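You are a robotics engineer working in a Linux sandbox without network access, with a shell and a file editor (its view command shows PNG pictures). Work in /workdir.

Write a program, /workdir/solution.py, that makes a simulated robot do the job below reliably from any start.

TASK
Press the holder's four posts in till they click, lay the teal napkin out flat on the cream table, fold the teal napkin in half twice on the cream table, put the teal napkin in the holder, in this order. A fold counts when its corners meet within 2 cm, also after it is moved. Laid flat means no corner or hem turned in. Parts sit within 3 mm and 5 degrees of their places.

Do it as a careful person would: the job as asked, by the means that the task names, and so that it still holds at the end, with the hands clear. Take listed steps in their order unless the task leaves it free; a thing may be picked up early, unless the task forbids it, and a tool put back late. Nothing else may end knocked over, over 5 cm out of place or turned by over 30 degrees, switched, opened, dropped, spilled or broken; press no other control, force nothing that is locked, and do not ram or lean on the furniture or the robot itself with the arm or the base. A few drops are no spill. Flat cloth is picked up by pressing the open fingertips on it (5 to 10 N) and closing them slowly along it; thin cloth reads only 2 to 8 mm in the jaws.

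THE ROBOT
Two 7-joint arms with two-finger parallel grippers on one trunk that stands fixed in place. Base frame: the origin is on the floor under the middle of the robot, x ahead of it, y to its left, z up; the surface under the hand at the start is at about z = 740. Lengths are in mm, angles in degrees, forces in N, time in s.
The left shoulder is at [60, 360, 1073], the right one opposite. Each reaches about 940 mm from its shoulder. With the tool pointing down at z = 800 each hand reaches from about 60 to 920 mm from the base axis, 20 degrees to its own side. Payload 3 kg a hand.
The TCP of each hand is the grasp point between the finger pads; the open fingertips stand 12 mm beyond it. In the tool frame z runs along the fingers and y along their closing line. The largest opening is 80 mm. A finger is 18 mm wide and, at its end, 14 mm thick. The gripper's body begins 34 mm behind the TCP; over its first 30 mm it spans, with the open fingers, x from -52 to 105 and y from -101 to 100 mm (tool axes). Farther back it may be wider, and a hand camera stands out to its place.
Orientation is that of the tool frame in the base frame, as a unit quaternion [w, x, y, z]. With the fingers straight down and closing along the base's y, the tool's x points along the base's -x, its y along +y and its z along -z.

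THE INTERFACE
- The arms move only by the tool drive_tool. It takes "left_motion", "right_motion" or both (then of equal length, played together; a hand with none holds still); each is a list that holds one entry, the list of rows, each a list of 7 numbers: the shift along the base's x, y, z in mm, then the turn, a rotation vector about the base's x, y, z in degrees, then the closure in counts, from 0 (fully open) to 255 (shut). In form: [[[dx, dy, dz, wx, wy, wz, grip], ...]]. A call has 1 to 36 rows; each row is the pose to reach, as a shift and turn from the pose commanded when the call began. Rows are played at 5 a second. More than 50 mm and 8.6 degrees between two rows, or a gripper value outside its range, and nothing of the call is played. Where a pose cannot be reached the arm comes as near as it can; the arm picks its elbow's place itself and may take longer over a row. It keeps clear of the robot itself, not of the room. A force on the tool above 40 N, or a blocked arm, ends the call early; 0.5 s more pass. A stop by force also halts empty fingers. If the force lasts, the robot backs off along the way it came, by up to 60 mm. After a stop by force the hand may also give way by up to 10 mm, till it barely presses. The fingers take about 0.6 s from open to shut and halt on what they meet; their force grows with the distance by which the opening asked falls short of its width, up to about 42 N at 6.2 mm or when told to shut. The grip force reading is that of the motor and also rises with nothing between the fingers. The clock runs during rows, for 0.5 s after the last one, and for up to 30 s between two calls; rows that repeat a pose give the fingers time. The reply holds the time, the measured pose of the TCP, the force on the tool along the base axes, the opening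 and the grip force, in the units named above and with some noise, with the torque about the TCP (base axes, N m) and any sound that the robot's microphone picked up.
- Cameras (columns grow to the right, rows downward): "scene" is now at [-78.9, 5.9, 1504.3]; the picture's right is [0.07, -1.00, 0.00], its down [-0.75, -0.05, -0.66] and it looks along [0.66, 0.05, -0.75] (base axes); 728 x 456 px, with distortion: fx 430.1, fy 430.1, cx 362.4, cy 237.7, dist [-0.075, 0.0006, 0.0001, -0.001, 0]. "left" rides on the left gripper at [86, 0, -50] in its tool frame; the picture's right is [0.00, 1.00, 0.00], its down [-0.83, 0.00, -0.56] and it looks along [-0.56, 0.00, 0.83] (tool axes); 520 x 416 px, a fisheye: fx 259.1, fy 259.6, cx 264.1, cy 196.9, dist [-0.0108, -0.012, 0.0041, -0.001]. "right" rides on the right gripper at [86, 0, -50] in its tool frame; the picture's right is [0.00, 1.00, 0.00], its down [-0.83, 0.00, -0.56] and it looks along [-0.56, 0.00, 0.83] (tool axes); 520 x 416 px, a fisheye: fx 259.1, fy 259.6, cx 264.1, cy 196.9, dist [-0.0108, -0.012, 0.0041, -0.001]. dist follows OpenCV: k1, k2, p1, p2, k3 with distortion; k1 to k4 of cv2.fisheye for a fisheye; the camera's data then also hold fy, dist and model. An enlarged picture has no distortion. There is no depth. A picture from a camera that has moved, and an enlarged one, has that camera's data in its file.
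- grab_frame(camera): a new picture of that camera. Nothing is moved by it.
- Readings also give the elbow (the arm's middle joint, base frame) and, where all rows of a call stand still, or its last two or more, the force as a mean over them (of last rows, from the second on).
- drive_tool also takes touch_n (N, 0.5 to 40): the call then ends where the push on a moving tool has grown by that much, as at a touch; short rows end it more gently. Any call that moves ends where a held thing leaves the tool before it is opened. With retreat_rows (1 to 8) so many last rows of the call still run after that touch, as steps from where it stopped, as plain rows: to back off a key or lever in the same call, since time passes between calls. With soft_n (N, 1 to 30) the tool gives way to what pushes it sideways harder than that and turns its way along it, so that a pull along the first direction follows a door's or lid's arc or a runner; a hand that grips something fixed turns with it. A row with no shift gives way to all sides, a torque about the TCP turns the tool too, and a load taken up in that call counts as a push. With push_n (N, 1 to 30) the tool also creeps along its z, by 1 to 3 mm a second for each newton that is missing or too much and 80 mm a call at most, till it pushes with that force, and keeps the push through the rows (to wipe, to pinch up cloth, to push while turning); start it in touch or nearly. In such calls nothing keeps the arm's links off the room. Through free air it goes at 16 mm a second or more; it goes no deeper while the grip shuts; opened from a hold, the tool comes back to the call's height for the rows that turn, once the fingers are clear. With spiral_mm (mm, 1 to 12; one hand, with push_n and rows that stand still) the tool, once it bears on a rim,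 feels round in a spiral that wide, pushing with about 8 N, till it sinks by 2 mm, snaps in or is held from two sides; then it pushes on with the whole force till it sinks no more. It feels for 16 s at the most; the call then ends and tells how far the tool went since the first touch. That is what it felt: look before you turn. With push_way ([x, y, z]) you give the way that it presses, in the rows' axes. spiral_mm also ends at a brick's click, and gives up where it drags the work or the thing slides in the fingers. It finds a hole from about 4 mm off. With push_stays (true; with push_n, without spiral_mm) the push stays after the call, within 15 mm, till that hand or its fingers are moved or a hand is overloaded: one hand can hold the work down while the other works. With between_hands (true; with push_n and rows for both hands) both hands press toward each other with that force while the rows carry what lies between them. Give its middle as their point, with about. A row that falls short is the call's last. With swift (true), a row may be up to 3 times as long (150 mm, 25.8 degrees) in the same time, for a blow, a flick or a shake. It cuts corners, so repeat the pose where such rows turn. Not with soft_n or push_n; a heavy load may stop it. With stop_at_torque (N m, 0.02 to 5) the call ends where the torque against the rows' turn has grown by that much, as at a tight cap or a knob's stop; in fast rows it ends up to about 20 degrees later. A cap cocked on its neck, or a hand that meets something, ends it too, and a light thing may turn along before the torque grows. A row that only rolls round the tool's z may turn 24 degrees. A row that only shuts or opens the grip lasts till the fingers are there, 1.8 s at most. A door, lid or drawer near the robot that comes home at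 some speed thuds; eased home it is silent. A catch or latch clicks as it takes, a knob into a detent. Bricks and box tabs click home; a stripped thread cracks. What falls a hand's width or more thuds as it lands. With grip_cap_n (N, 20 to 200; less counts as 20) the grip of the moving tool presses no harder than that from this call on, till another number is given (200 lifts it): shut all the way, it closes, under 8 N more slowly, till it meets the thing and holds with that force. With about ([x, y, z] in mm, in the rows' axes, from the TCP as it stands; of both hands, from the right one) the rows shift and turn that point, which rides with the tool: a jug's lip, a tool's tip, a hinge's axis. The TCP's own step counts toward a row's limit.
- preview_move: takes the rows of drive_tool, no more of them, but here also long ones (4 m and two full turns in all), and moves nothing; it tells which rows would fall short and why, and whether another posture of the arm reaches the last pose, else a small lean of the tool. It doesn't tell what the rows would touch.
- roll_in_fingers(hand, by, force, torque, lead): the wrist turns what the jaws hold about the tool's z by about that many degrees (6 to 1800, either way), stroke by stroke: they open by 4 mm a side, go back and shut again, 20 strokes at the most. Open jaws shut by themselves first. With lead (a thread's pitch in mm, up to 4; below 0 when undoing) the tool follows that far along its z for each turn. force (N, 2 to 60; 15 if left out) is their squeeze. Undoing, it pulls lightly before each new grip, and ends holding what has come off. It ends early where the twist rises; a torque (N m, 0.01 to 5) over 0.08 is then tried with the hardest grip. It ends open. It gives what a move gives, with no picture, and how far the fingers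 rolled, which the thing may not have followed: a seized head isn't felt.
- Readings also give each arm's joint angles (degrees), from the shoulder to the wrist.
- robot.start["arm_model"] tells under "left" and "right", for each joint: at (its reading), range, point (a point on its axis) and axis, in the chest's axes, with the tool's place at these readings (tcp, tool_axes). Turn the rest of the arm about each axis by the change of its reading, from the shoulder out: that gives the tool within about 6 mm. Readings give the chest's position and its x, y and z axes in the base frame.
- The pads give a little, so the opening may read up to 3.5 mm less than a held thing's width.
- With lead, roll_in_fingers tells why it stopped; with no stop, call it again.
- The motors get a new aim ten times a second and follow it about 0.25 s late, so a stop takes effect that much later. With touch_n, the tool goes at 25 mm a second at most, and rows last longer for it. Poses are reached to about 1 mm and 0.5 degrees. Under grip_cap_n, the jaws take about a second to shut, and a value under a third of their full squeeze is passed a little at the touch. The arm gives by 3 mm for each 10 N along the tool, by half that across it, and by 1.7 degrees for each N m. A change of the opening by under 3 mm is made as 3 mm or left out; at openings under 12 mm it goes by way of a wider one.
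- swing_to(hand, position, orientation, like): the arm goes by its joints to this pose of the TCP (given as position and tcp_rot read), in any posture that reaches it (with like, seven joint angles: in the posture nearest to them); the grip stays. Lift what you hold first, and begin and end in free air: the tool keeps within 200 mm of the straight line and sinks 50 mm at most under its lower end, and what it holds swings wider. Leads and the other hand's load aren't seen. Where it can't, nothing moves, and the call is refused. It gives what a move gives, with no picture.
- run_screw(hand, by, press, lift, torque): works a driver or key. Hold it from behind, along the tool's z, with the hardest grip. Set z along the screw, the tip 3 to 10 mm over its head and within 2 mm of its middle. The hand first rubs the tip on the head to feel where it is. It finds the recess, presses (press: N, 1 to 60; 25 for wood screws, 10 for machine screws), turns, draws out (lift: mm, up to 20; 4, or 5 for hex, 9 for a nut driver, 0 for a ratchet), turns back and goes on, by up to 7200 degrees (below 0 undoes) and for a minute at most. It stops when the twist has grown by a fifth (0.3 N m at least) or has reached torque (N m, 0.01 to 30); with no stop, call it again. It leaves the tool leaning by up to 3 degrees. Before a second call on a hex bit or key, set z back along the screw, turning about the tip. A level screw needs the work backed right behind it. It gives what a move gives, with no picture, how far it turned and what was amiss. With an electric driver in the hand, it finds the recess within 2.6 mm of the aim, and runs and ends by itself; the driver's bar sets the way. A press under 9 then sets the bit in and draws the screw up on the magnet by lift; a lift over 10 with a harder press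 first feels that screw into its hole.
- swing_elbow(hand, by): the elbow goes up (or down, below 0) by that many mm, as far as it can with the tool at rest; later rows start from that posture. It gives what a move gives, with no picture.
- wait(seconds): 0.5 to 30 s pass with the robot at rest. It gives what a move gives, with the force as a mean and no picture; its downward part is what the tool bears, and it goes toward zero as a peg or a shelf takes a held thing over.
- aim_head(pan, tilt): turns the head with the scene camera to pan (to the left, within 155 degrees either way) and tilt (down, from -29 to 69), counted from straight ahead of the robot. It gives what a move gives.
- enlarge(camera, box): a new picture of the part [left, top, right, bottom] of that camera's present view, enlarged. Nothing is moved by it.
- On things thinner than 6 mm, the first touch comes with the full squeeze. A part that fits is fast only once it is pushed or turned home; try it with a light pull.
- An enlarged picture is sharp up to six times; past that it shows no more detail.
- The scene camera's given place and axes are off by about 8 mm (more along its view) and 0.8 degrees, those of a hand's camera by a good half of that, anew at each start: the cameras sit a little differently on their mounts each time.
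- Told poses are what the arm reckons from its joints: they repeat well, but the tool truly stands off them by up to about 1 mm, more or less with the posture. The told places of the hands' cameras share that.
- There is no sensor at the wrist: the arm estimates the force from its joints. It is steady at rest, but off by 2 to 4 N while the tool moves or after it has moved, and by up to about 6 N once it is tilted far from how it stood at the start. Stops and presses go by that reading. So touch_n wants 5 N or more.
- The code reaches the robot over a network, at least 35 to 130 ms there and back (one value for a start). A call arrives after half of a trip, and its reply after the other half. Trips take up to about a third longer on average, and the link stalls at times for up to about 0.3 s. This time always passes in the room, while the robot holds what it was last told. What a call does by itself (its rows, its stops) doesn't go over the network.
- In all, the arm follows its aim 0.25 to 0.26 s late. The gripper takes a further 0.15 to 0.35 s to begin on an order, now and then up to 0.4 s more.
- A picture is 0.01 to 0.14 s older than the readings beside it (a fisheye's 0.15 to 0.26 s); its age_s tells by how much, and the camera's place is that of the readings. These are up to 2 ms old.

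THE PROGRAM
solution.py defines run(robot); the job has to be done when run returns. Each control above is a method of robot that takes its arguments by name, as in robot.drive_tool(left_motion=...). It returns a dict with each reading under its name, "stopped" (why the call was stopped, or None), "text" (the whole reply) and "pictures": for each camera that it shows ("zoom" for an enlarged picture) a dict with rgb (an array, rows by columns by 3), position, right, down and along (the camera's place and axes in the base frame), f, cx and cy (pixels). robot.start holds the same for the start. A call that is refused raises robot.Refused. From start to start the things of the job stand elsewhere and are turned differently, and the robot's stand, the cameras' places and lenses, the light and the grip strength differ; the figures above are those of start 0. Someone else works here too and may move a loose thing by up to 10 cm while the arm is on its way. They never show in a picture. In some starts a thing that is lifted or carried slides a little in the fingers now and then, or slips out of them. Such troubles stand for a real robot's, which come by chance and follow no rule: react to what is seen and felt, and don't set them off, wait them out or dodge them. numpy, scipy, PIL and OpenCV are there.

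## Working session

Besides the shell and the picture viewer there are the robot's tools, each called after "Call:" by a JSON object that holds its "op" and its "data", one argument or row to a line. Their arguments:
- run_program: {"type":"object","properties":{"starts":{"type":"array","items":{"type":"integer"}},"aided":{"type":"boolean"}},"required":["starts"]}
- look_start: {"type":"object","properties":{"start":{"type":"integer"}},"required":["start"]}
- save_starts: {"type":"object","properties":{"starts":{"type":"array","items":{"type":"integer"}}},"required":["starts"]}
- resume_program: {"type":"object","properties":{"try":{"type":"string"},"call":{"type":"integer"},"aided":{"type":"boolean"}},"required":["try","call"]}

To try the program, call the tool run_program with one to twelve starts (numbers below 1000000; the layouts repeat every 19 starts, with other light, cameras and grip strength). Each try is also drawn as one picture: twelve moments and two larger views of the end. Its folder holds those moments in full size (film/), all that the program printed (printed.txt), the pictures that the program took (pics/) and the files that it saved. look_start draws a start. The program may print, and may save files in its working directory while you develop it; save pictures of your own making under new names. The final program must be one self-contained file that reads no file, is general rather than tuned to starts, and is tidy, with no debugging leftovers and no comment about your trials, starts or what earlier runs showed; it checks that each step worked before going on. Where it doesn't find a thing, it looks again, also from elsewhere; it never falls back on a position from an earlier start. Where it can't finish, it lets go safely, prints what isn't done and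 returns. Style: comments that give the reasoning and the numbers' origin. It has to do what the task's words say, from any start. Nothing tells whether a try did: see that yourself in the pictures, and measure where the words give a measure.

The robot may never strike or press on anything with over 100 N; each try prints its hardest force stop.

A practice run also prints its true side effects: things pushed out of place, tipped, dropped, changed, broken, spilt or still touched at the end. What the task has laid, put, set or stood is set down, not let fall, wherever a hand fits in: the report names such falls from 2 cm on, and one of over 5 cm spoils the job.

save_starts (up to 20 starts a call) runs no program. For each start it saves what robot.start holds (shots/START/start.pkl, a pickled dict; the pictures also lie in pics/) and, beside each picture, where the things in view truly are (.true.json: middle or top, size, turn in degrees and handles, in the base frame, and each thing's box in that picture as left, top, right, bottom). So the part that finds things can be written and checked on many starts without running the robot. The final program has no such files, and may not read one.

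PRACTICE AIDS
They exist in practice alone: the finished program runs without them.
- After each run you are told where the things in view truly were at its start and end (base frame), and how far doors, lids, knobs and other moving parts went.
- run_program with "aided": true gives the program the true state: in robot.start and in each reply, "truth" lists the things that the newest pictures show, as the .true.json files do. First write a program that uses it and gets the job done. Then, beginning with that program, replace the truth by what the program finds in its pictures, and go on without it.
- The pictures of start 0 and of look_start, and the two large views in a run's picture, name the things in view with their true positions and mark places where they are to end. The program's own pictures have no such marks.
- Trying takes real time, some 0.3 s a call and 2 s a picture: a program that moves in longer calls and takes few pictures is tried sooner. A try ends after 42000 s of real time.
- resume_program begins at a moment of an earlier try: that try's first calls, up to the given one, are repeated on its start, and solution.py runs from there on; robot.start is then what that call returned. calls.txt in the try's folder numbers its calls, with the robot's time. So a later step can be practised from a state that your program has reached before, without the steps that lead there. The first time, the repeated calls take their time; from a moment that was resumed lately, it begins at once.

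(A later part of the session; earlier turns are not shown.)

```bash
cd /workdir; for r in runs/1[3-5][0-9]_*; do grep -A6 -E "@held 1[56]" $r/log.txt 2>/dev/null | grep -E "@held 1[56]|left behind|@down 1[56]" | awk -v r=$(basename $r) '/@held/{printf "\n%s %s %s", r,$3,$4} /behind/{printf " lb %s",$3} /@down/{printf " %s",$0}' | cut -c1-150; done | grep lb | sort -k2,2 | head -70
```

```text
151_start74 [1.8, 2.1] lb 0.0   @down 156 [1.8, 2.1] [[-170, 10, -24], [-174, -57, -24], [-167, -18, -21], [-176, 1, -24]]
153_start89 [1.8, 1.8] lb 0.63
134_start60 [1.9, 2.6] lb 0.29
153_start91 [1.9, 1.9] lb 0.75
156_start60 [1.9, 1.9] lb 0.08   @down 160 [1.9, 1.9] [[-165, 4, -19], [-172, 0, -20], [-130, -203, -20], [-207, -154, -20]]
151_start75 [2.0, 2.0] lb 0.05   @down 159 [2.0, 2.4] [[-229, -119, -48], [-212, -237, -18], [-165, 3, -20], [-172, 1, -20]]
151_start82 [2.0, 2.0] lb 0.0   @down 159 [2.0, 2.0] [[-170, 20, -21], [-156, 14, -20], [-149, 12, -21], [-165, 6, -21]]
153_start95 [2.0, 2.0] lb 0.96
153_start95 [2.0, 2.6] lb 0.96
153_start95 [2.0, 3.2] lb 0.9
145_start60 [2.2, 1.9] lb 0.0   @down 158 [1.9, 1.9] [[-155, -1, -22], [-131, 28, -24], [-144, 31, -24], [-169, -11, -22]]
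145_start60 [2.2, 1.9] lb 0.0   @down 159 [2.2, 1.9] [[-163, 1, -18], [-152, 13, -21], [-172, 8, -21], [-172, 2, -18]]
151_start73 [2.2, 1.7] lb 0.68
151_start73 [2.2, 2.0] lb 0.6
151_start77 [2.2, 1.8] lb 0.0   @down 158 [2.4, 1.8] [[-164, 4, -21], [-164, 3, -17], [-172, 6, -20], [-171, 5, -21]]
153_start88 [2.2, 1.8] lb 0.0   @down 159 [2.2, 1.6] [[-164, 12, -22], [-150, 8, -12], [-123, -7, -12], [-163, 8, -10]]
153_start88 [2.2, 2.0] lb 0.71
153_start90 [2.2, 2.2] lb 0.88
153_start90 [2.2, 2.5] lb 0.47
154_start60 [2.2, 1.9] lb 1.0
151_start74 [2.3, 1.8] lb 0.0   @down 159 [2.1, 1.8] [[-170, 18, -21], [-173, -17, -21], [-167, -10, -18], [-170, 17, -20]]
151_start79 [2.3, 2.3] lb 0.36   @down 160 [2.3, 2.6] [[-181, -59, 5], [-194, -165, -21], [-170, 3, -21], [-167, -3, -21]]
151_start72 [2.4, 2.0] lb 0.0   @down 160 [2.4, 2.0] [[-167, -8, -18], [-170, 11, -20], [-167, 19, -21], [-162, -6, -22]]
153_start92 [2.5, 2.0] lb 0.0   @down 160 [2.5, 2.0] [[-173, 14, -20], [-151, -6, -19], [-155, 14, -21], [-167, 15, -21]]
148_start60 [2.6, 1.9] lb 0.0   @down 159 [2.6, 1.9] [[-163, 1, -17], [-156, 5, -20], [-167, 8, -20], [-171, 0, -18]]
149_start60 [2.6, 1.9] lb 0.0   @down 159 [2.2, 1.9] [[-164, 0, -17], [-156, 6, -20], [-166, 9, -20], [-170, 1, -18]]
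150_start60 [2.6, 2.2] lb 0.0   @down 159 [2.6, 2.2] [[-162, 1, -19], [-155, 8, -22], [-164, 10, -22], [-167, 5, -20]]
152_start60 [2.6, 1.9] lb 0.0   @down 159 [2.6, 1.9] [[-163, 1, -18], [-157, 9, -21], [-167, 13, -21], [-169, 5, -18]]
153_start94 [2.6, 1.9] lb 0.0   @down 157 [2.6, 1.9] [[-174, -7, -21], [-168, -39, -21], [-148, 11, -21], [-171, 9, -21]]
153_start85 [2.7, 1.9] lb 0.06   @down 160 [2.7, 1.9] [[-173, 9, -20], [-164, -1, -15], [-152, 7, -20], [-174, 2, -20]]
151_start77 [2.8, 2.2] lb 0.0   @down 155 [2.7, 2.2] [[-151, 14, -23], [-172, -18, -20], [-168, 3, -22], [-158, 17, -23]]
151_start76 [3.1, 2.7] lb 0.0   @down 156 [3.1, 2.7] [[-158, -2, -21], [-174, -16, -23], [-172, 9, -24], [-165, -6, -24]]
153_start84 [3.2, 1.8] lb 0.0   @down 158 [3.2, 1.8] [[-147, 13, -21], [-142, 7, -21], [-171, 10, -19], [-162, 2, -18]]
153_start94 [3.2, 1.9] lb 0.0   @down 160 [3.5, 1.9] [[-171, 9, -17], [-166, -5, -15], [-167, -1, -21], [-171, 2, -20]]
153_start93 [3.3, 2.3] lb 0.0   @down 160 [3.6, 2.6] [[-165, 2, -21], [-168, 7, -20], [-160, 5, -18], [-159, 2, -21]]
151_start80 [3.4, 1.7] lb 0.0   @down 159 [2.7, 1.9] [[-172, 17, -21], [-163, 0, -10], [-158, 10, -21], [-166, 14, -21]]
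153_start85 [3.4, 1.7] lb 0.0   @down 159 [3.4, 1.7] [[-168, 4, -13], [-173, 8, -21], [-164, 17, -21], [-164, 2, -21]]
153_start87 [3.4, 2.1] lb 0.03   @down 158 [3.4, 2.1] [[-164, 3, -19], [-170, 10, -21], [-169, 12, -21], [-164, 3, -22]]
146_start60 [3.8, 2.2] lb 0.0   @down 158 [2.2, 2.2] [[-164, 0, -17], [-155, 9, -21], [-168, 11, -21], [-171, 4, -18]]
146_start60 [3.8, 2.9] lb 0.0   @down 158 [3.5, 2.2] [[-168, -12, -21], [-164, -4, -24], [-172, -2, -24], [-174, -11, -21]]
147_start60 [3.8, 1.9] lb 0.0   @down 158 [3.8, 1.9] [[-165, 2, -17], [-159, 9, -21], [-170, 11, -21], [-172, 2, -18]]
153_start90 [4.3, 1.8] lb 0.0   @down 159 [4.7, 1.8] [[-176, 7, -21], [-160, -15, -22], [-159, 3, -21], [-167, 0, -16]]
153_start86 [4.6, 1.9] lb 0.01   @down 158 [4.6, 1.9] [[-160, 5, -21], [-166, 1, -10], [-176, 8, -21], [-175, 2, -21]]
151_start76 [4.7, 2.0] lb 0.0   @down 160 [4.7, 2.0] [[-164, 2, -17], [-174, 3, -21], [-169, 12, -21], [-162, -5, -22]]
```

```bash
cd /workdir/src; PYTHONPATH=/tmp python3 - <<'E'
from ed import F
f=F('f_cloth.py')
f.rep('(("left", 9, (18, 15, 11))','(("left", 8, (18, 15, 11))').rep('("right", 168,','("right", 167,')
f.rep("FULL_JAWS = 14.0            # one layer reads about 1.8 in the jaws, a ridge of several up to 12\n","TWO_LAYERS, FULL_JAWS = 2.1, 14.0   # a pinch of one layer reads 1.7 to 2 in the jaws, a ridge of several up to 12\n").save()
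g=F('g_napkin.py')
g.rep("held = left_behind < 0.2","held = left_behind < 0.2 and self.rig.width(\"left\") > TWO_LAYERS")
g.between("LOADING = (","\n\nclass Napkin","""LOADING = ((-125, 30, 245, -40), (-125, 30, 200, -40), (-45, 14, 150, -40), (5, 8, 95, -40), (45, 4, 48, -40),
           (64, 3, 27, -29), (76, 3, 13, -18), (86, 3, 13, -12))
BEND = 8.0              # the front half lies on the outside of the bend as it is laid, which takes up so much more of it
""")
g.rep("""        C = corners(self.rig); log("  middle\"""","""            shifts[hand] -= BEND / 2 * ahead
        C = corners(self.rig); log("  middle\"""")
g.rep("""            probe(hands, "tight")  # DEV
""","""            probe(hands, "tight"); lay_tests(self, TESTS)  # DEV
""")
g.rep("if C is not None and max(dist(a, b) for a in C for b in C) > 20: return False  # DEV","if AGAIN: return False  # DEV")
g.save()
E
cat >> zdev.py <<'E'
TESTS=''; AGAIN=False
def way_of(hold,marks,origin,angle,z0):
    return [hold.poses(placed((s,y),(*origin,angle)),z0+z,angle,lean) for s,y,z,lean in marks]
def lay_test(n,tag,marks,origin,angle,z0,speed=90,high=245):
    H=n.hands; hold=Hold(H.poses())
    if not all(map(H.holds,HANDS)): return
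    way=way_of(hold,marks,origin,angle,z0); up=hold.poses(hold.middle-130*heading(hold.angle),HOLDER_Z+TIP+245,hold.angle)
    if not H.passable(way): log('  impassable',tag); return
    H.carry([up]+way[:1],130,rest=4)
    H.carry(way[1:],speed); probe(H,'down_'+tag)
def lay_tests(n,names):
    for k in names.split(): lay_test(n,k,globals()[k],n.room.holder[:2],wrap(n.room.holder[2],90),HOLDER_Z+TIP)
E
cat > z51.py <<'E'
H0=((-70,10,245,-40),(-84,10,170,-40),(14,6,110,-40),(48,4,48,-40),(62,3,27,-29),(72,3,13,-18),(86,3,13,-12))
H7=((-125,30,245,-40),(-125,30,200,-40),(-45,14,150,-40),(20,6,100,-40),(55,4,55,-40),(70,3,28,-29),(80,3,13,-18),(86,3,13,-12))
H8=((-125,30,245,-40),(-125,30,185,-40),(-70,18,145,-40),(-25,10,90,-40),(10,6,48,-40),(35,4,27,-29),(60,3,13,-18),(86,3,13,-12))
TESTS='H7 H8 H0'; AGAIN=True
E
grep -n "def take_middle" -A26 g_napkin.py | tail -12; cd ..; python3 src/build.py z51.py cap=1500; python3 -c "import ast;ast.parse(open('solution.py').read())"; cat src/build.py; cat /tmp/m1.py | head -30
```

```text
359-        across = edge("left", rim, -line)
360-        across = (shifts["left"] @ line if across is None else -across) * line
361-        for hand, depth in (("left", 45), ("right", 140)):
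362-            rear, front = (edge(hand, rim - depth * line - way * NAPKIN / 2 * ahead, way * ahead) for way in (1, -1))
363-            shifts[hand] = across + (shifts[hand] @ ahead if rear is None or front is None else (rear - front) / 2) * ahead
364-            shifts[hand] -= BEND / 2 * ahead
365-        C = corners(self.rig); log("  middle", C is not None and ((C[:, :2] - rim - shifts["left"]) @ np.array([ahead, line]).T).round().astype(int).tolist())  # DEV
366-        return self.take(shifted(poses, shifts), level_grid(rim + across, -line, ahead, (28, 48), (-8, 8)))
367-
368-    def arc(self, hold, hem, ahead, foot):
369-        """The last quarter of a fold, up to 30 mm over the lower half, which lies `ahead` of its hem.
370-
2731 lines
import sys,glob,re
# usage: build.py main_file [final]
parts=sorted(glob.glob('/workdir/src/[a-y]_*.py'))+[f'/workdir/src/{sys.argv[1]}']
final='final' in sys.argv
if not final: parts.insert(-1,'/workdir/src/zdev.py')
out=[]
for p in parts:
    t=open(p).read()
    if final:
        t=re.sub(r'(?ms)^[ ]*# DEV<\n.*?^[ ]*# DEV>\n','',t)
        t=''.join(l for l in t.splitlines(True) if '# DEV' not in l)
    out.append(t.strip('\n')+'\n')
if not final:
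    cap=[a[4:] for a in sys.argv if a.startswith('cap=')] or ['1e9']
    out.append('''_run=run
def run(robot):
    global CAP; CAP=%s
    try: _run(robot)
    except SystemError: log('CAP')
    finally: pickle.dump(SAVED,open('seen.pkl','wb'))
'''%cap[0])
st=[a[6:] for a in sys.argv if a.startswith('state=')]
if st:
    import base64; out.append('STATE=%r\n'%base64.b64encode(open(f'/workdir/runs/{st[0]}/state.pkl','rb').read()))
src='\n\n'.join(out)
src=re.sub(r'\n{4,}','\n\n\n',src)
compile(src,'solution.py','exec')
open('/workdir/solution.py','w').write(src)
print(len(src.splitlines()),'lines')
o=n.see()
print(bool(n.scrape(o)))
o=n.lay_flat(); n.fold_first(o)
rb.cloth=(np.r_[n.spot,35],372,182); o=n.see(); print(n.strip_misfit(o))
n.fetch_holder=lambda: n.room.__setattr__('holder',np.array([548,n.room.table[1]-298,30.]))
print(n.fold_and_load(o))
```

```bash
cd /workdir; sed -n 1,200p /tmp/mock.py | tail -25; timeout 500 python3 /tmp/mock.py /tmp/m1.py 2>&1 | tail -15
```

```text
        v=m.View(p); H,W=p['rgb'].shape[:2]; uv=np.dstack(np.meshgrid(np.arange(W),np.arange(H))).reshape(-1,2)
        pose,L,Wd=s.cloth; o=m.own_places(v.on_level(uv,742),pose)+[L/2,Wd/2]; ins=(o>0).all(1)&(o<[L,Wd]).all(1); im=np.tile(np.array([200,190,165],np.uint8),(H*W,1))
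        im[ins]=(165,180,175); im[ins&(o%93<84).all(1)]=(40,120,125); return dict(p,rgb=im.reshape(H,W,3))
    def grab_frame(s,camera):
        p=dict(S['pictures'][camera])
        if camera!='scene':
            M=s.rot(camera).as_matrix(); p.update(position=s.n[camera+'_position']+M@[86,0,-50],right=M@[0,1,0],down=M@[-.83,0,-.56],along=M@[-.56,0,.83])
        return s.rep(pictures={camera:s.draw(p)})
    def enlarge(s,camera,box):
        p=dict(S['pictures']['scene']); k=1.8; p.update(f=p['f']*k,fy=p['fy']*k); return s.rep(pictures={'zoom':s.draw(p)})
rb=Robot(); room=m.Room(rb); st=pickle.load(open('/workdir/runs/093_start30/state.pkl','rb')); st.pop('mount'); st.pop('cream'); room.__dict__.update(st)
room.cream={c:m.tints(types.SimpleNamespace(rgb=np.full((9,9,3),[200,190,165],np.uint8)))[4,4] for c in('scene','left','right')}
room.slide_holder=lambda goal,*a: setattr(room,'holder',np.array(goal,float)); room.refind_block=room.refind_holder=lambda *a:None
n=m.Napkin(room)
exec(open(sys.argv[1]).read() if len(sys.argv)>1 else '''
o=n.see()
for want in ("hem","tips","tip","flip"):
    print(want,any(n.spread(o,want,p,-w if want=="flip" else w) for _,g,p,w in n.moves(o) if g==want.replace("flip","hem")))
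n.hands.pinches=dict(n.hands.pinches); n.rig.set_jaws(m.HANDS,0); n.hands.let_go()
n.hands.heap_aside(n.see(),[])
m.POINTED,P=10,m.POINTED; n.open_corner(o.corners()[0][0].place,o.corners()[0][1]); m.POINTED=P
o=n.lay_flat(); n.fold_first(o)
rb.cloth=(np.r_[n.spot,30],372,192); o=n.see(); print(n.strip_misfit(o)); n.fold_second(o)
rb.cloth=(np.r_[n.spot-78*m.heading(30),30],188,192); o=n.see(); print(n.square_misfit(o)); print(n.put_in_holder(o))
''')
True
7.76983642578125
False
```

```bash
cd /workdir; cat > /tmp/m2.py <<'E'
import itertools
for tx,ty in itertools.product((570,670,770),(20,70,120)):
    room.table=np.array([tx,ty,0.])[:len(room.table)]
    out=[]
    for dx,dy,da in ((0,0,0),(8,-6,5),(-8,-6,-5),(-6,-8,5),(6,-8,-5)):
        room.holder=np.array([548+dx,ty-298+dy,30.+da]); room.block=np.array([tx,ty+400,0.])
        ahead=m.heading(35); pin=m.crease_pinches(np.array([650,150.]),ahead)
        P={h:m.tilted(m.at(pin[h].place,750),35-90*m.SIDE[h],t) for h,t in zip(m.HANDS,(18,9))}
        hold=m.Hold(P); way=n.loading_way(hold)
        out.append(''.join('1' if w and n.hands.passable([w]) else '0' for w in way))
    print(tx,ty,out)
E
timeout 500 python3 /tmp/mock.py /tmp/m2.py 2>&1 | tail -15; grep -n "def clear" -A28 src/c_room.py
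```

```text
570 20 ['11111111', '00111111', '11111111', '00111111', '11111111']
570 70 ['11111111', '00111111', '11111111', '00111111', '11111111']
570 120 ['11111111', '00111111', '11111111', '00111111', '11111111']
670 20 ['11111111', '00111111', '11111111', '00111111', '11111111']
670 70 ['11111111', '00111111', '11111111', '00111111', '11111111']
670 120 ['11111111', '00111111', '11111111', '00111111', '11111111']
770 20 ['11111111', '00111111', '11111111', '00111111', '11111111']
770 70 ['11111111', '00111111', '11111111', '00111111', '11111111']
770 120 ['11111111', '00111111', '11111111', '00111111', '11111111']
51:    def clear(self, hand, pose, jaws):
52-        """Whether a hand may stand there: within reach, its body off walls and table, and 3 mm off the rigid things."""
53-        return (reaches(hand, pose) and self.wall_gap(pose) > 0 and min(pose.p[2] + HAND_BODY @ pose.rot[2]) > TABLE_Z + 12
54-                and (pose.p[2] > TRAVEL_Z or self.leeway(pose, jaws) > 3))
55-
56-    def pose_at(self, hand, p, prefer=None, turns=range(-180, 181, 5), tilts=(0,), spare=0.0):
57-        """A pose at p that reach and walls allow, turned and tilted as little as may be; or None."""
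58-        prefer = bearing(hand, p) if prefer is None else prefer
59-        for tilt in tilts:
60-            poses = [tilted(p, prefer + turn, tilt) for turn in turns]
61-            poses = [pose for pose in poses if reaches(hand, pose, spare) and self.wall_gap(pose) > -10]
62-            if poses:
63-                return min(poses, key=lambda pose: abs(pose.yaw - prefer) - 4 * min(self.wall_gap(pose), 10))
64-        return None
65-
66-    def travel(self, hand, goal, height=TRAVEL_Z, **options):
67-        """Up, across and down to a pose. False if the hand was stopped or fell short."""
68-        start = self.rig.pose(hand)
69-        way = [goal]
70-        if goal.p[2] < height:
71-            way.insert(0, goal.at_height(height))
72-        if start.p[2] < height - 3:
73-            way.insert(0, start.at_height(height))
74-        if dist(start.p[:2], goal.p[:2]) < 25 and abs(start.yaw - goal.yaw) < 10:
75-            way = [goal]
76-        reply = self.rig.follow({hand: way}, **options)
77-        self.mind_elbow(hand)
78-        return not reply["stopped"] and dist(self.rig.pose(hand).p, goal.p) < 8
79-
```

```bash
cd /workdir; sed -n 1,50p src/c_room.py; grep -n "HAND_BO" -A3 src/a_core.py | head -30
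```

```text
# ---- The work place ----

PARK = {"left": Pose([430.0, 380.0, 1250.0]), "right": Pose([430.0, -330.0, 1250.0])}  # out of the head's view
PARK_JOINTS = (0, -33, 0, 124, 0, 89, 0)
HEAD_AIMS = ((8, 44), (20, 52), (-8, 52), (8, 36))     # the first takes in the whole table
TRAVEL_Z = 890.0    # a carried post's foot then clears the other posts and the crumpled napkin (about 830)
POST_JAWS = 32.0    # leaves 9 mm a side round a post
HOLDER_GRIP_Z = 792.0   # the TCP at a seated post: the hand's body is then 13 mm over the others
# The hand's body with its camera, and the wrist above it (tool axes), from the robot's description.
HAND_BODY = np.array([[x, y, z] for x, y in ((-40, -101), (-52, 0), (-40, 101), (40, 101), (110, 25), (110, -25), (40, -101))
                      for z in (-34, -100)] + [[-55, 0, -200], [55, 0, -200], [0, 55, -200], [0, -55, -200]], float)
HAND_BOXES = [((-40, -101, -100), (40, 101, -34)), ((-52, -30, -100), (110, 30, -34))]    # the same as two boxes


class Room:
    """What is known of the table and the rigid things on it, and safe ways round them."""

    def __init__(self, robot):
        self.rig = Rig(robot)
        self.cream = {}
        self.table = self.holder = self.block = None
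        self.seated = set()     # the holder's holes that have their posts
        self.in_block = []      # the block's seats that may hold a post
        self.lane = 0.0         # the y along which the napkin is worked
        self.home = None        # where the holder stood before it was slid anywhere

    # -- moving --

    def wall_gap(self, pose):
        """How far the hand stays inside the table's edges at the walls, and 5 mm off the counter on its right."""
        own = own_places(pose.p + HAND_BODY @ pose.rot.T, self.table)
        return min(*(np.array(TABLE_SIZE) / 2 - own.max(0)), TABLE_SIZE[1] / 2 + COUNTER_GAP - 5 + own[:, 1].min())

    def leeway(self, pose, jaws):
        """How far hand and fingers stay from the standing posts and from the holder's and the block's rims.

        These all rise from the table, so where a pose is clear, the way straight down to it is clear too.
        """
        posts = [*placed(HOLES, self.holder)[list(self.seated)], *placed(SEATS, self.block)[list(set(self.in_block))]]
        balls = [(*post, z, BALL_RADIUS) for post in posts
                 for z in np.linspace(HOLDER_Z, POST_FOOT_Z + POST_LENGTH - BALL_RADIUS, 7)]
        # The rims count from 4 mm under their tops, so that fingers may stand on those.
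        boxes = placed(rectangle(HOLDER_SIDE, HOLDER_SIDE), self.holder), placed(rectangle(*BLOCK_SIZE), self.block)
        rims = np.vstack([np.linspace(box, np.roll(box, 1, 0), 30).reshape(-1, 2) for box in boxes])
        balls = np.vstack(balls + [np.c_[rims, np.tile([HOLDER_Z - 4, 0.0], (len(rims), 1))]])
        own = (balls[:, :3] - pose.p) @ pose.rot
        span = np.array([FINGER[0] / 2, jaws / 2 + FINGER[1] + 1])
        return min(np.min(np.linalg.norm(own - np.clip(own, low, high), axis=1) - balls[:, 3])
                   for low, high in HAND_BOXES + [(at(-span, -34), at(span, TIP))])
```

```bash
cd /workdir; ls runs/153_start87 runs/153_start87/film | head -40; grep -n "COUNTER" src/[a-h]_*.py
```

```text
runs/153_start87:
calls.txt
film
film.png
log.txt
pics
printed.txt
seen.pkl
solution.py
state.pkl

runs/153_start87/film:
00_0s.png
01_72s.png
02_125s.png
03_227s.png
04_384s.png
05_481s.png
06_571s.png
07_713s.png
08_802s.png
09_870s.png
10_898s.png
11_899s.png
src/b_vision.py:3:COUNTER_GAP = 20.0      # walls touch the table's left and far edges; a higher counter stands so far off the right one
src/b_vision.py:271:    top = rectangle(TABLE_SIZE[0] - 14, TABLE_SIZE[1] - 14) - np.outer([1, 1, 0, 0], [0, 2 * COUNTER_GAP])
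src/c_room.py:32:        return min(*(np.array(TABLE_SIZE) / 2 - own.max(0)), TABLE_SIZE[1] / 2 + COUNTER_GAP - 5 + own[:, 1].min())
```

View /workdir/start0/pics/000_scene.png

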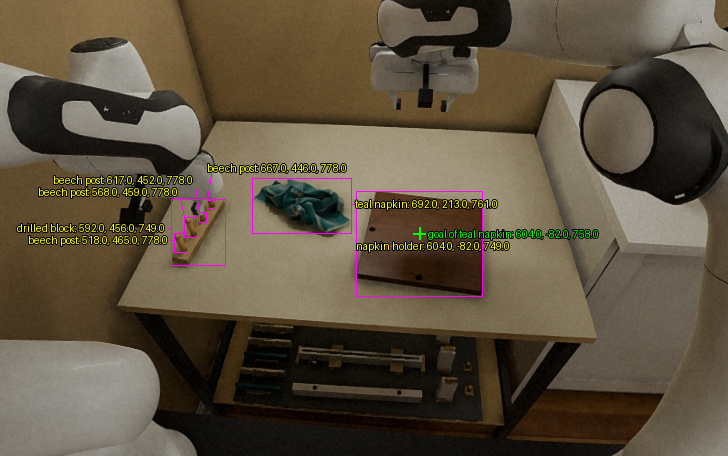

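```bash
cd /workdir; cat > /tmp/ch.py <<'E'
import sys; sys.path.insert(0,'/tmp')
from off import m
import pickle,numpy as np,cv2,glob
S=pickle.load(open('shots/0/start.pkl','rb')); v=m.View(S['pictures']['scene'])
for z in (860,880,900,920,940): print(z,v.on_level(np.array([[556.,80],[620,250]]),z).round())
print(v.on_level(np.array([[537.,133],[597,342]]),740).round())
ims=[cv2.resize(cv2.imread(glob.glob(f'shots/{k}/pics/*scene*.png')[0])[:, 364:],None,fx=.6,fy=.6,interpolation=cv2.INTER_AREA) for k in range(1000,1021)]
cv2.imwrite('v/a.png',np.vstack([np.hstack(ims[i*7:i*7+7]) for i in range(3)]))
E
python3 /tmp/ch.py
```

```text
860 [[1179. -507.]
 [ 492. -474.]]
880 [[1140. -492.]
 [ 475. -459.]]
900 [[1101. -476.]
 [ 457. -444.]]
920 [[1062. -460.]
 [ 439. -429.]]
940 [[1023. -444.]
 [ 421. -415.]]
[[1065. -458.]
 [ 350. -436.]]
```

View /workdir/v/a.png

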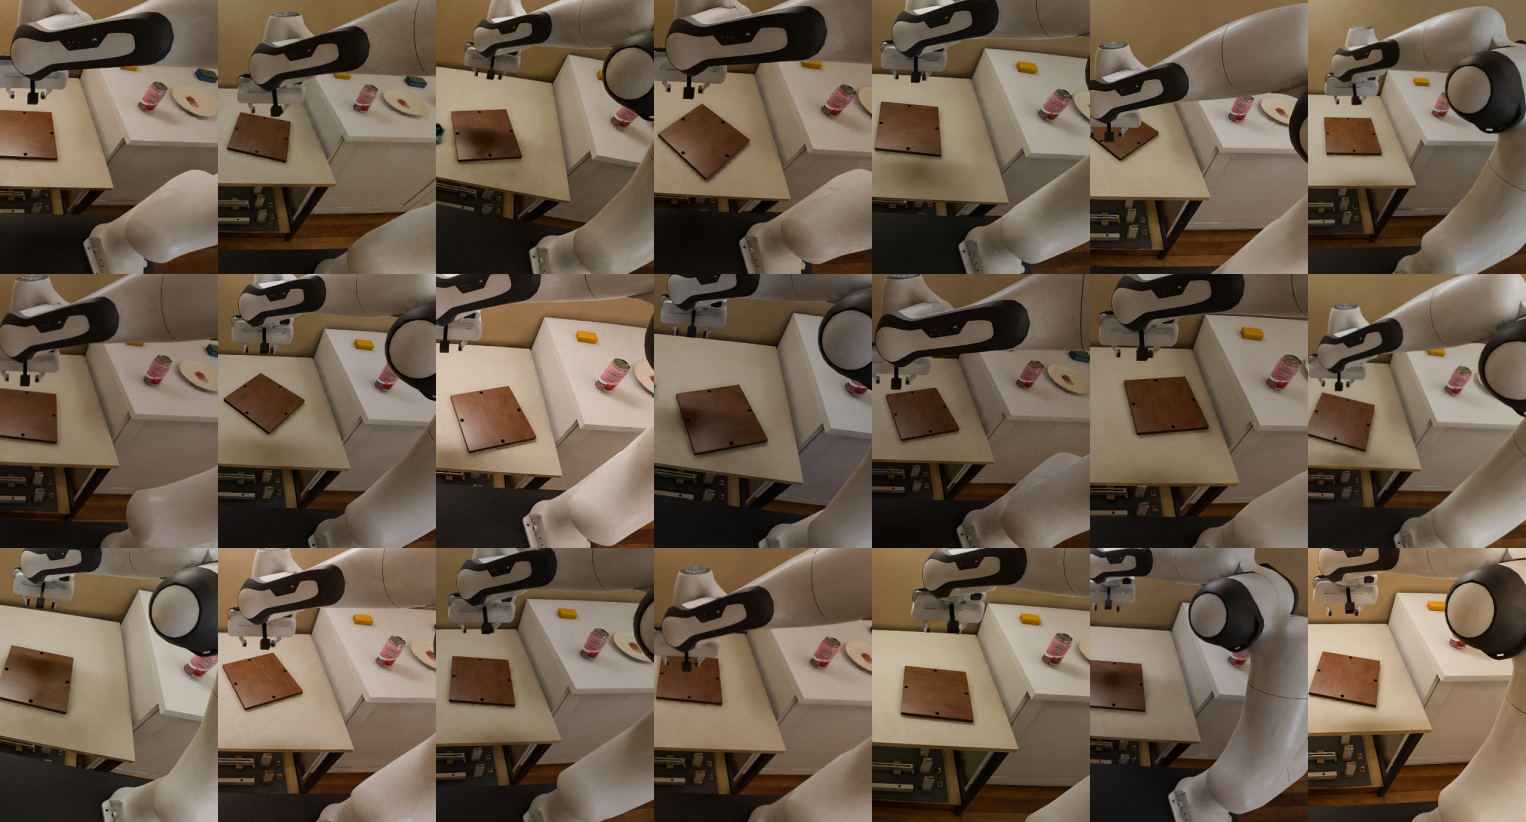

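```bash
cd /workdir/src; PYTHONPATH=/tmp python3 - <<'E'
from ed import F
F('b_vision.py').rep("a higher counter stands so far off the right one\n","a higher counter stands so far off the right one\nCOUNTER_Z = 920.0       # its top; the things on it stand 130 mm and more from its edge\n").save()
F('c_room.py').between("    def wall_gap(","    def leeway(",'''    def wall_gap(self, pose):
        """How far the hand stays inside the table's edges at the walls, and 5 mm off the counter; or well above its rim."""
        body = pose.p + HAND_BODY @ pose.rot.T
        own, spare = own_places(body, self.table), np.interp(body[:, 2] - COUNTER_Z, (15, 40), (-5, 60))
        return min(*(np.array(TABLE_SIZE) / 2 - own.max(0)), TABLE_SIZE[1] / 2 + COUNTER_GAP + min(own[:, 1] + spare))

''').save()
F('g_napkin.py').between("LOADING = (","BEND =","""LOADING = ((-125, 3, 245, -40), (-125, 3, 200, -40), (-45, 3, 150, -40), (5, 3, 95, -40), (45, 3, 48, -40),
           (64, 3, 27, -29), (76, 3, 13, -18), (86, 3, 13, -12))
""").save()
E
cat > z51.py <<'E'
def HH(*marks): return tuple((s,3,z,{27:-29,28:-29,33:-29,15:-18,14:-18,13:-12}.get(z,-40)) for s,z in marks)
H7=HH((-125,245),(-125,200),(-45,150),(20,100),(55,55),(70,28),(80,14),(86,13))
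H8=HH((-125,245),(-125,185),(-70,145),(-25,90),(10,48),(35,27),(60,14),(86,13))
H9=HH((-150,245),(-150,185),(-50,112),(19,53),(43,33),(66,15),(86,13))
TESTS='H7 H8 H9'; AGAIN=True
E
cd ..; python3 src/build.py z51.py cap=1500; cat >> /tmp/m2.py <<'E'
for k in ('H7','H8','H9','LOADING'):
  for dx,dy,da in ((0,0,0),(-6,-8,5)):
    room.holder=np.array([548+dx,ty-298+dy,30.+da])
    marks=np.array(getattr(m,k),float); marks=np.vstack([np.linspace(a,b,3,endpoint=False) for a,b in zip(marks,marks[1:])])
    way=m.way_of(hold,marks,room.holder[:2],room.holder[2],m.HOLDER_Z+m.TIP)
    print(k,''.join('1' if w and n.hands.passable([w]) else '0' for w in way),[round(room.wall_gap(w['right'])) for w in way[:12]],[round(min(room.leeway(p,0) for p in w.values())) for w in way[6:]])
E
timeout 500 python3 /tmp/mock.py /tmp/m2.py 2>&1 | tail -17; grep -n "wall_gap" src/[a-h]_*.py
```

```text
2734 lines
570 20 ['11111111', '11111111', '11111111', '11111111', '11111111']
570 70 ['11111111', '11111111', '11111111', '11111111', '11111111']
570 120 ['11111111', '11111111', '11111111', '11111111', '11111111']
670 20 ['11111111', '11111111', '11111111', '11111111', '11111111']
670 70 ['11111111', '11111111', '11111111', '11111111', '11111111']
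670 120 ['11111111', '11111111', '11111111', '11111111', '11111111']
770 20 ['11111111', '11111111', '11111111', '11111111', '11111111']
770 70 ['11111111', '11111111', '11111111', '11111111', '11111111']
770 120 ['11111111', '11111111', '11111111', '11111111', '11111111']
H7 111111111111111111111 [47, 47, 47, 47, 49, 30, 44, 33, 44, 55, 60, 66] [73, 74, 56, 41, 34, 33, 25, 28, 28, 26, 25, 24, 20, 17, 14]
H7 111111111111111111111 [39, 39, 39, 39, 45, 28, 44, 32, 44, 57, 64, 70] [73, 74, 56, 41, 34, 33, 25, 28, 28, 26, 25, 24, 20, 17, 14]
H8 111111111111111111111 [47, 47, 47, 40, 14, 22, 25, 17, 25, 32, 38, 44] [56, 49, 44, 40, 34, 27, 20, 19, 15, 12, 17, 19, 14, 13, 13]
H8 111111111111111111111 [39, 39, 39, 34, 10, 19, 20, 14, 22, 31, 38, 44] [56, 49, 44, 40, 34, 27, 20, 19, 15, 12, 17, 19, 14, 13, 13]
H9 111111111111111111 [35, 35, 35, 27, 8, 3, 20, 31, 43, 54, 57, 60] [41, 41, 31, 24, 21, 18, 20, 24, 23, 16, 15, 13]
H9 111110111111111111 [24, 24, 24, 19, 3, -2, 17, 30, 43, 56, 60, 63] [41, 41, 31, 24, 21, 18, 20, 24, 23, 16, 15, 13]
LOADING 111111111111111111111 [47, 47, 47, 47, 49, 30, 44, 30, 39, 47, 54, 60] [73, 70, 58, 40, 31, 30, 15, 19, 22, 24, 26, 24, 18, 16, 14]
LOADING 111111111111111111111 [39, 39, 39, 39, 45, 28, 44, 29, 39, 48, 56, 64] [73, 70, 58, 40, 31, 30, 15, 19, 22, 24, 26, 24, 18, 16, 14]
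src/c_room.py:29:    def wall_gap(self, pose):
src/c_room.py:54:        return (reaches(hand, pose) and self.wall_gap(pose) > 0 and min(pose.p[2] + HAND_BODY @ pose.rot[2]) > TABLE_Z + 12
src/c_room.py:62:            poses = [pose for pose in poses if reaches(hand, pose, spare) and self.wall_gap(pose) > -10]
src/c_room.py:64:                return min(poses, key=lambda pose: abs(pose.yaw - prefer) - 4 * min(self.wall_gap(pose), 10))
src/c_room.py:273:                if all(reaches(hand, pose, 5.0) and self.wall_gap(pose) > 5 for pose in ends):
```

```bash
cd /workdir/src; PYTHONPATH=/tmp python3 - <<'E'
from ed import F
F('c_room.py').between("        prefer = bearing(hand, p) if prefer is None","        return None\n\n    def travel",'''        def gap(pose):      # the hand may have to come down from there
            return self.wall_gap(pose.at_height(TABLE_Z))

        prefer = bearing(hand, p) if prefer is None else prefer
        for tilt in tilts:
            poses = [tilted(p, prefer + turn, tilt) for turn in turns]
            poses = [pose for pose in poses if reaches(hand, pose, spare) and gap(pose) > -10]
            if poses:
                return min(poses, key=lambda pose: abs(pose.yaw - prefer) - 4 * min(gap(pose), 10))
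''').save()
E
cd ..; python3 src/build.py z51.py cap=1500; timeout 500 python3 /tmp/mock.py /tmp/m1.py 2>&1 | tail -5
```

```text
2737 lines
True
7.76983642578125
False
```

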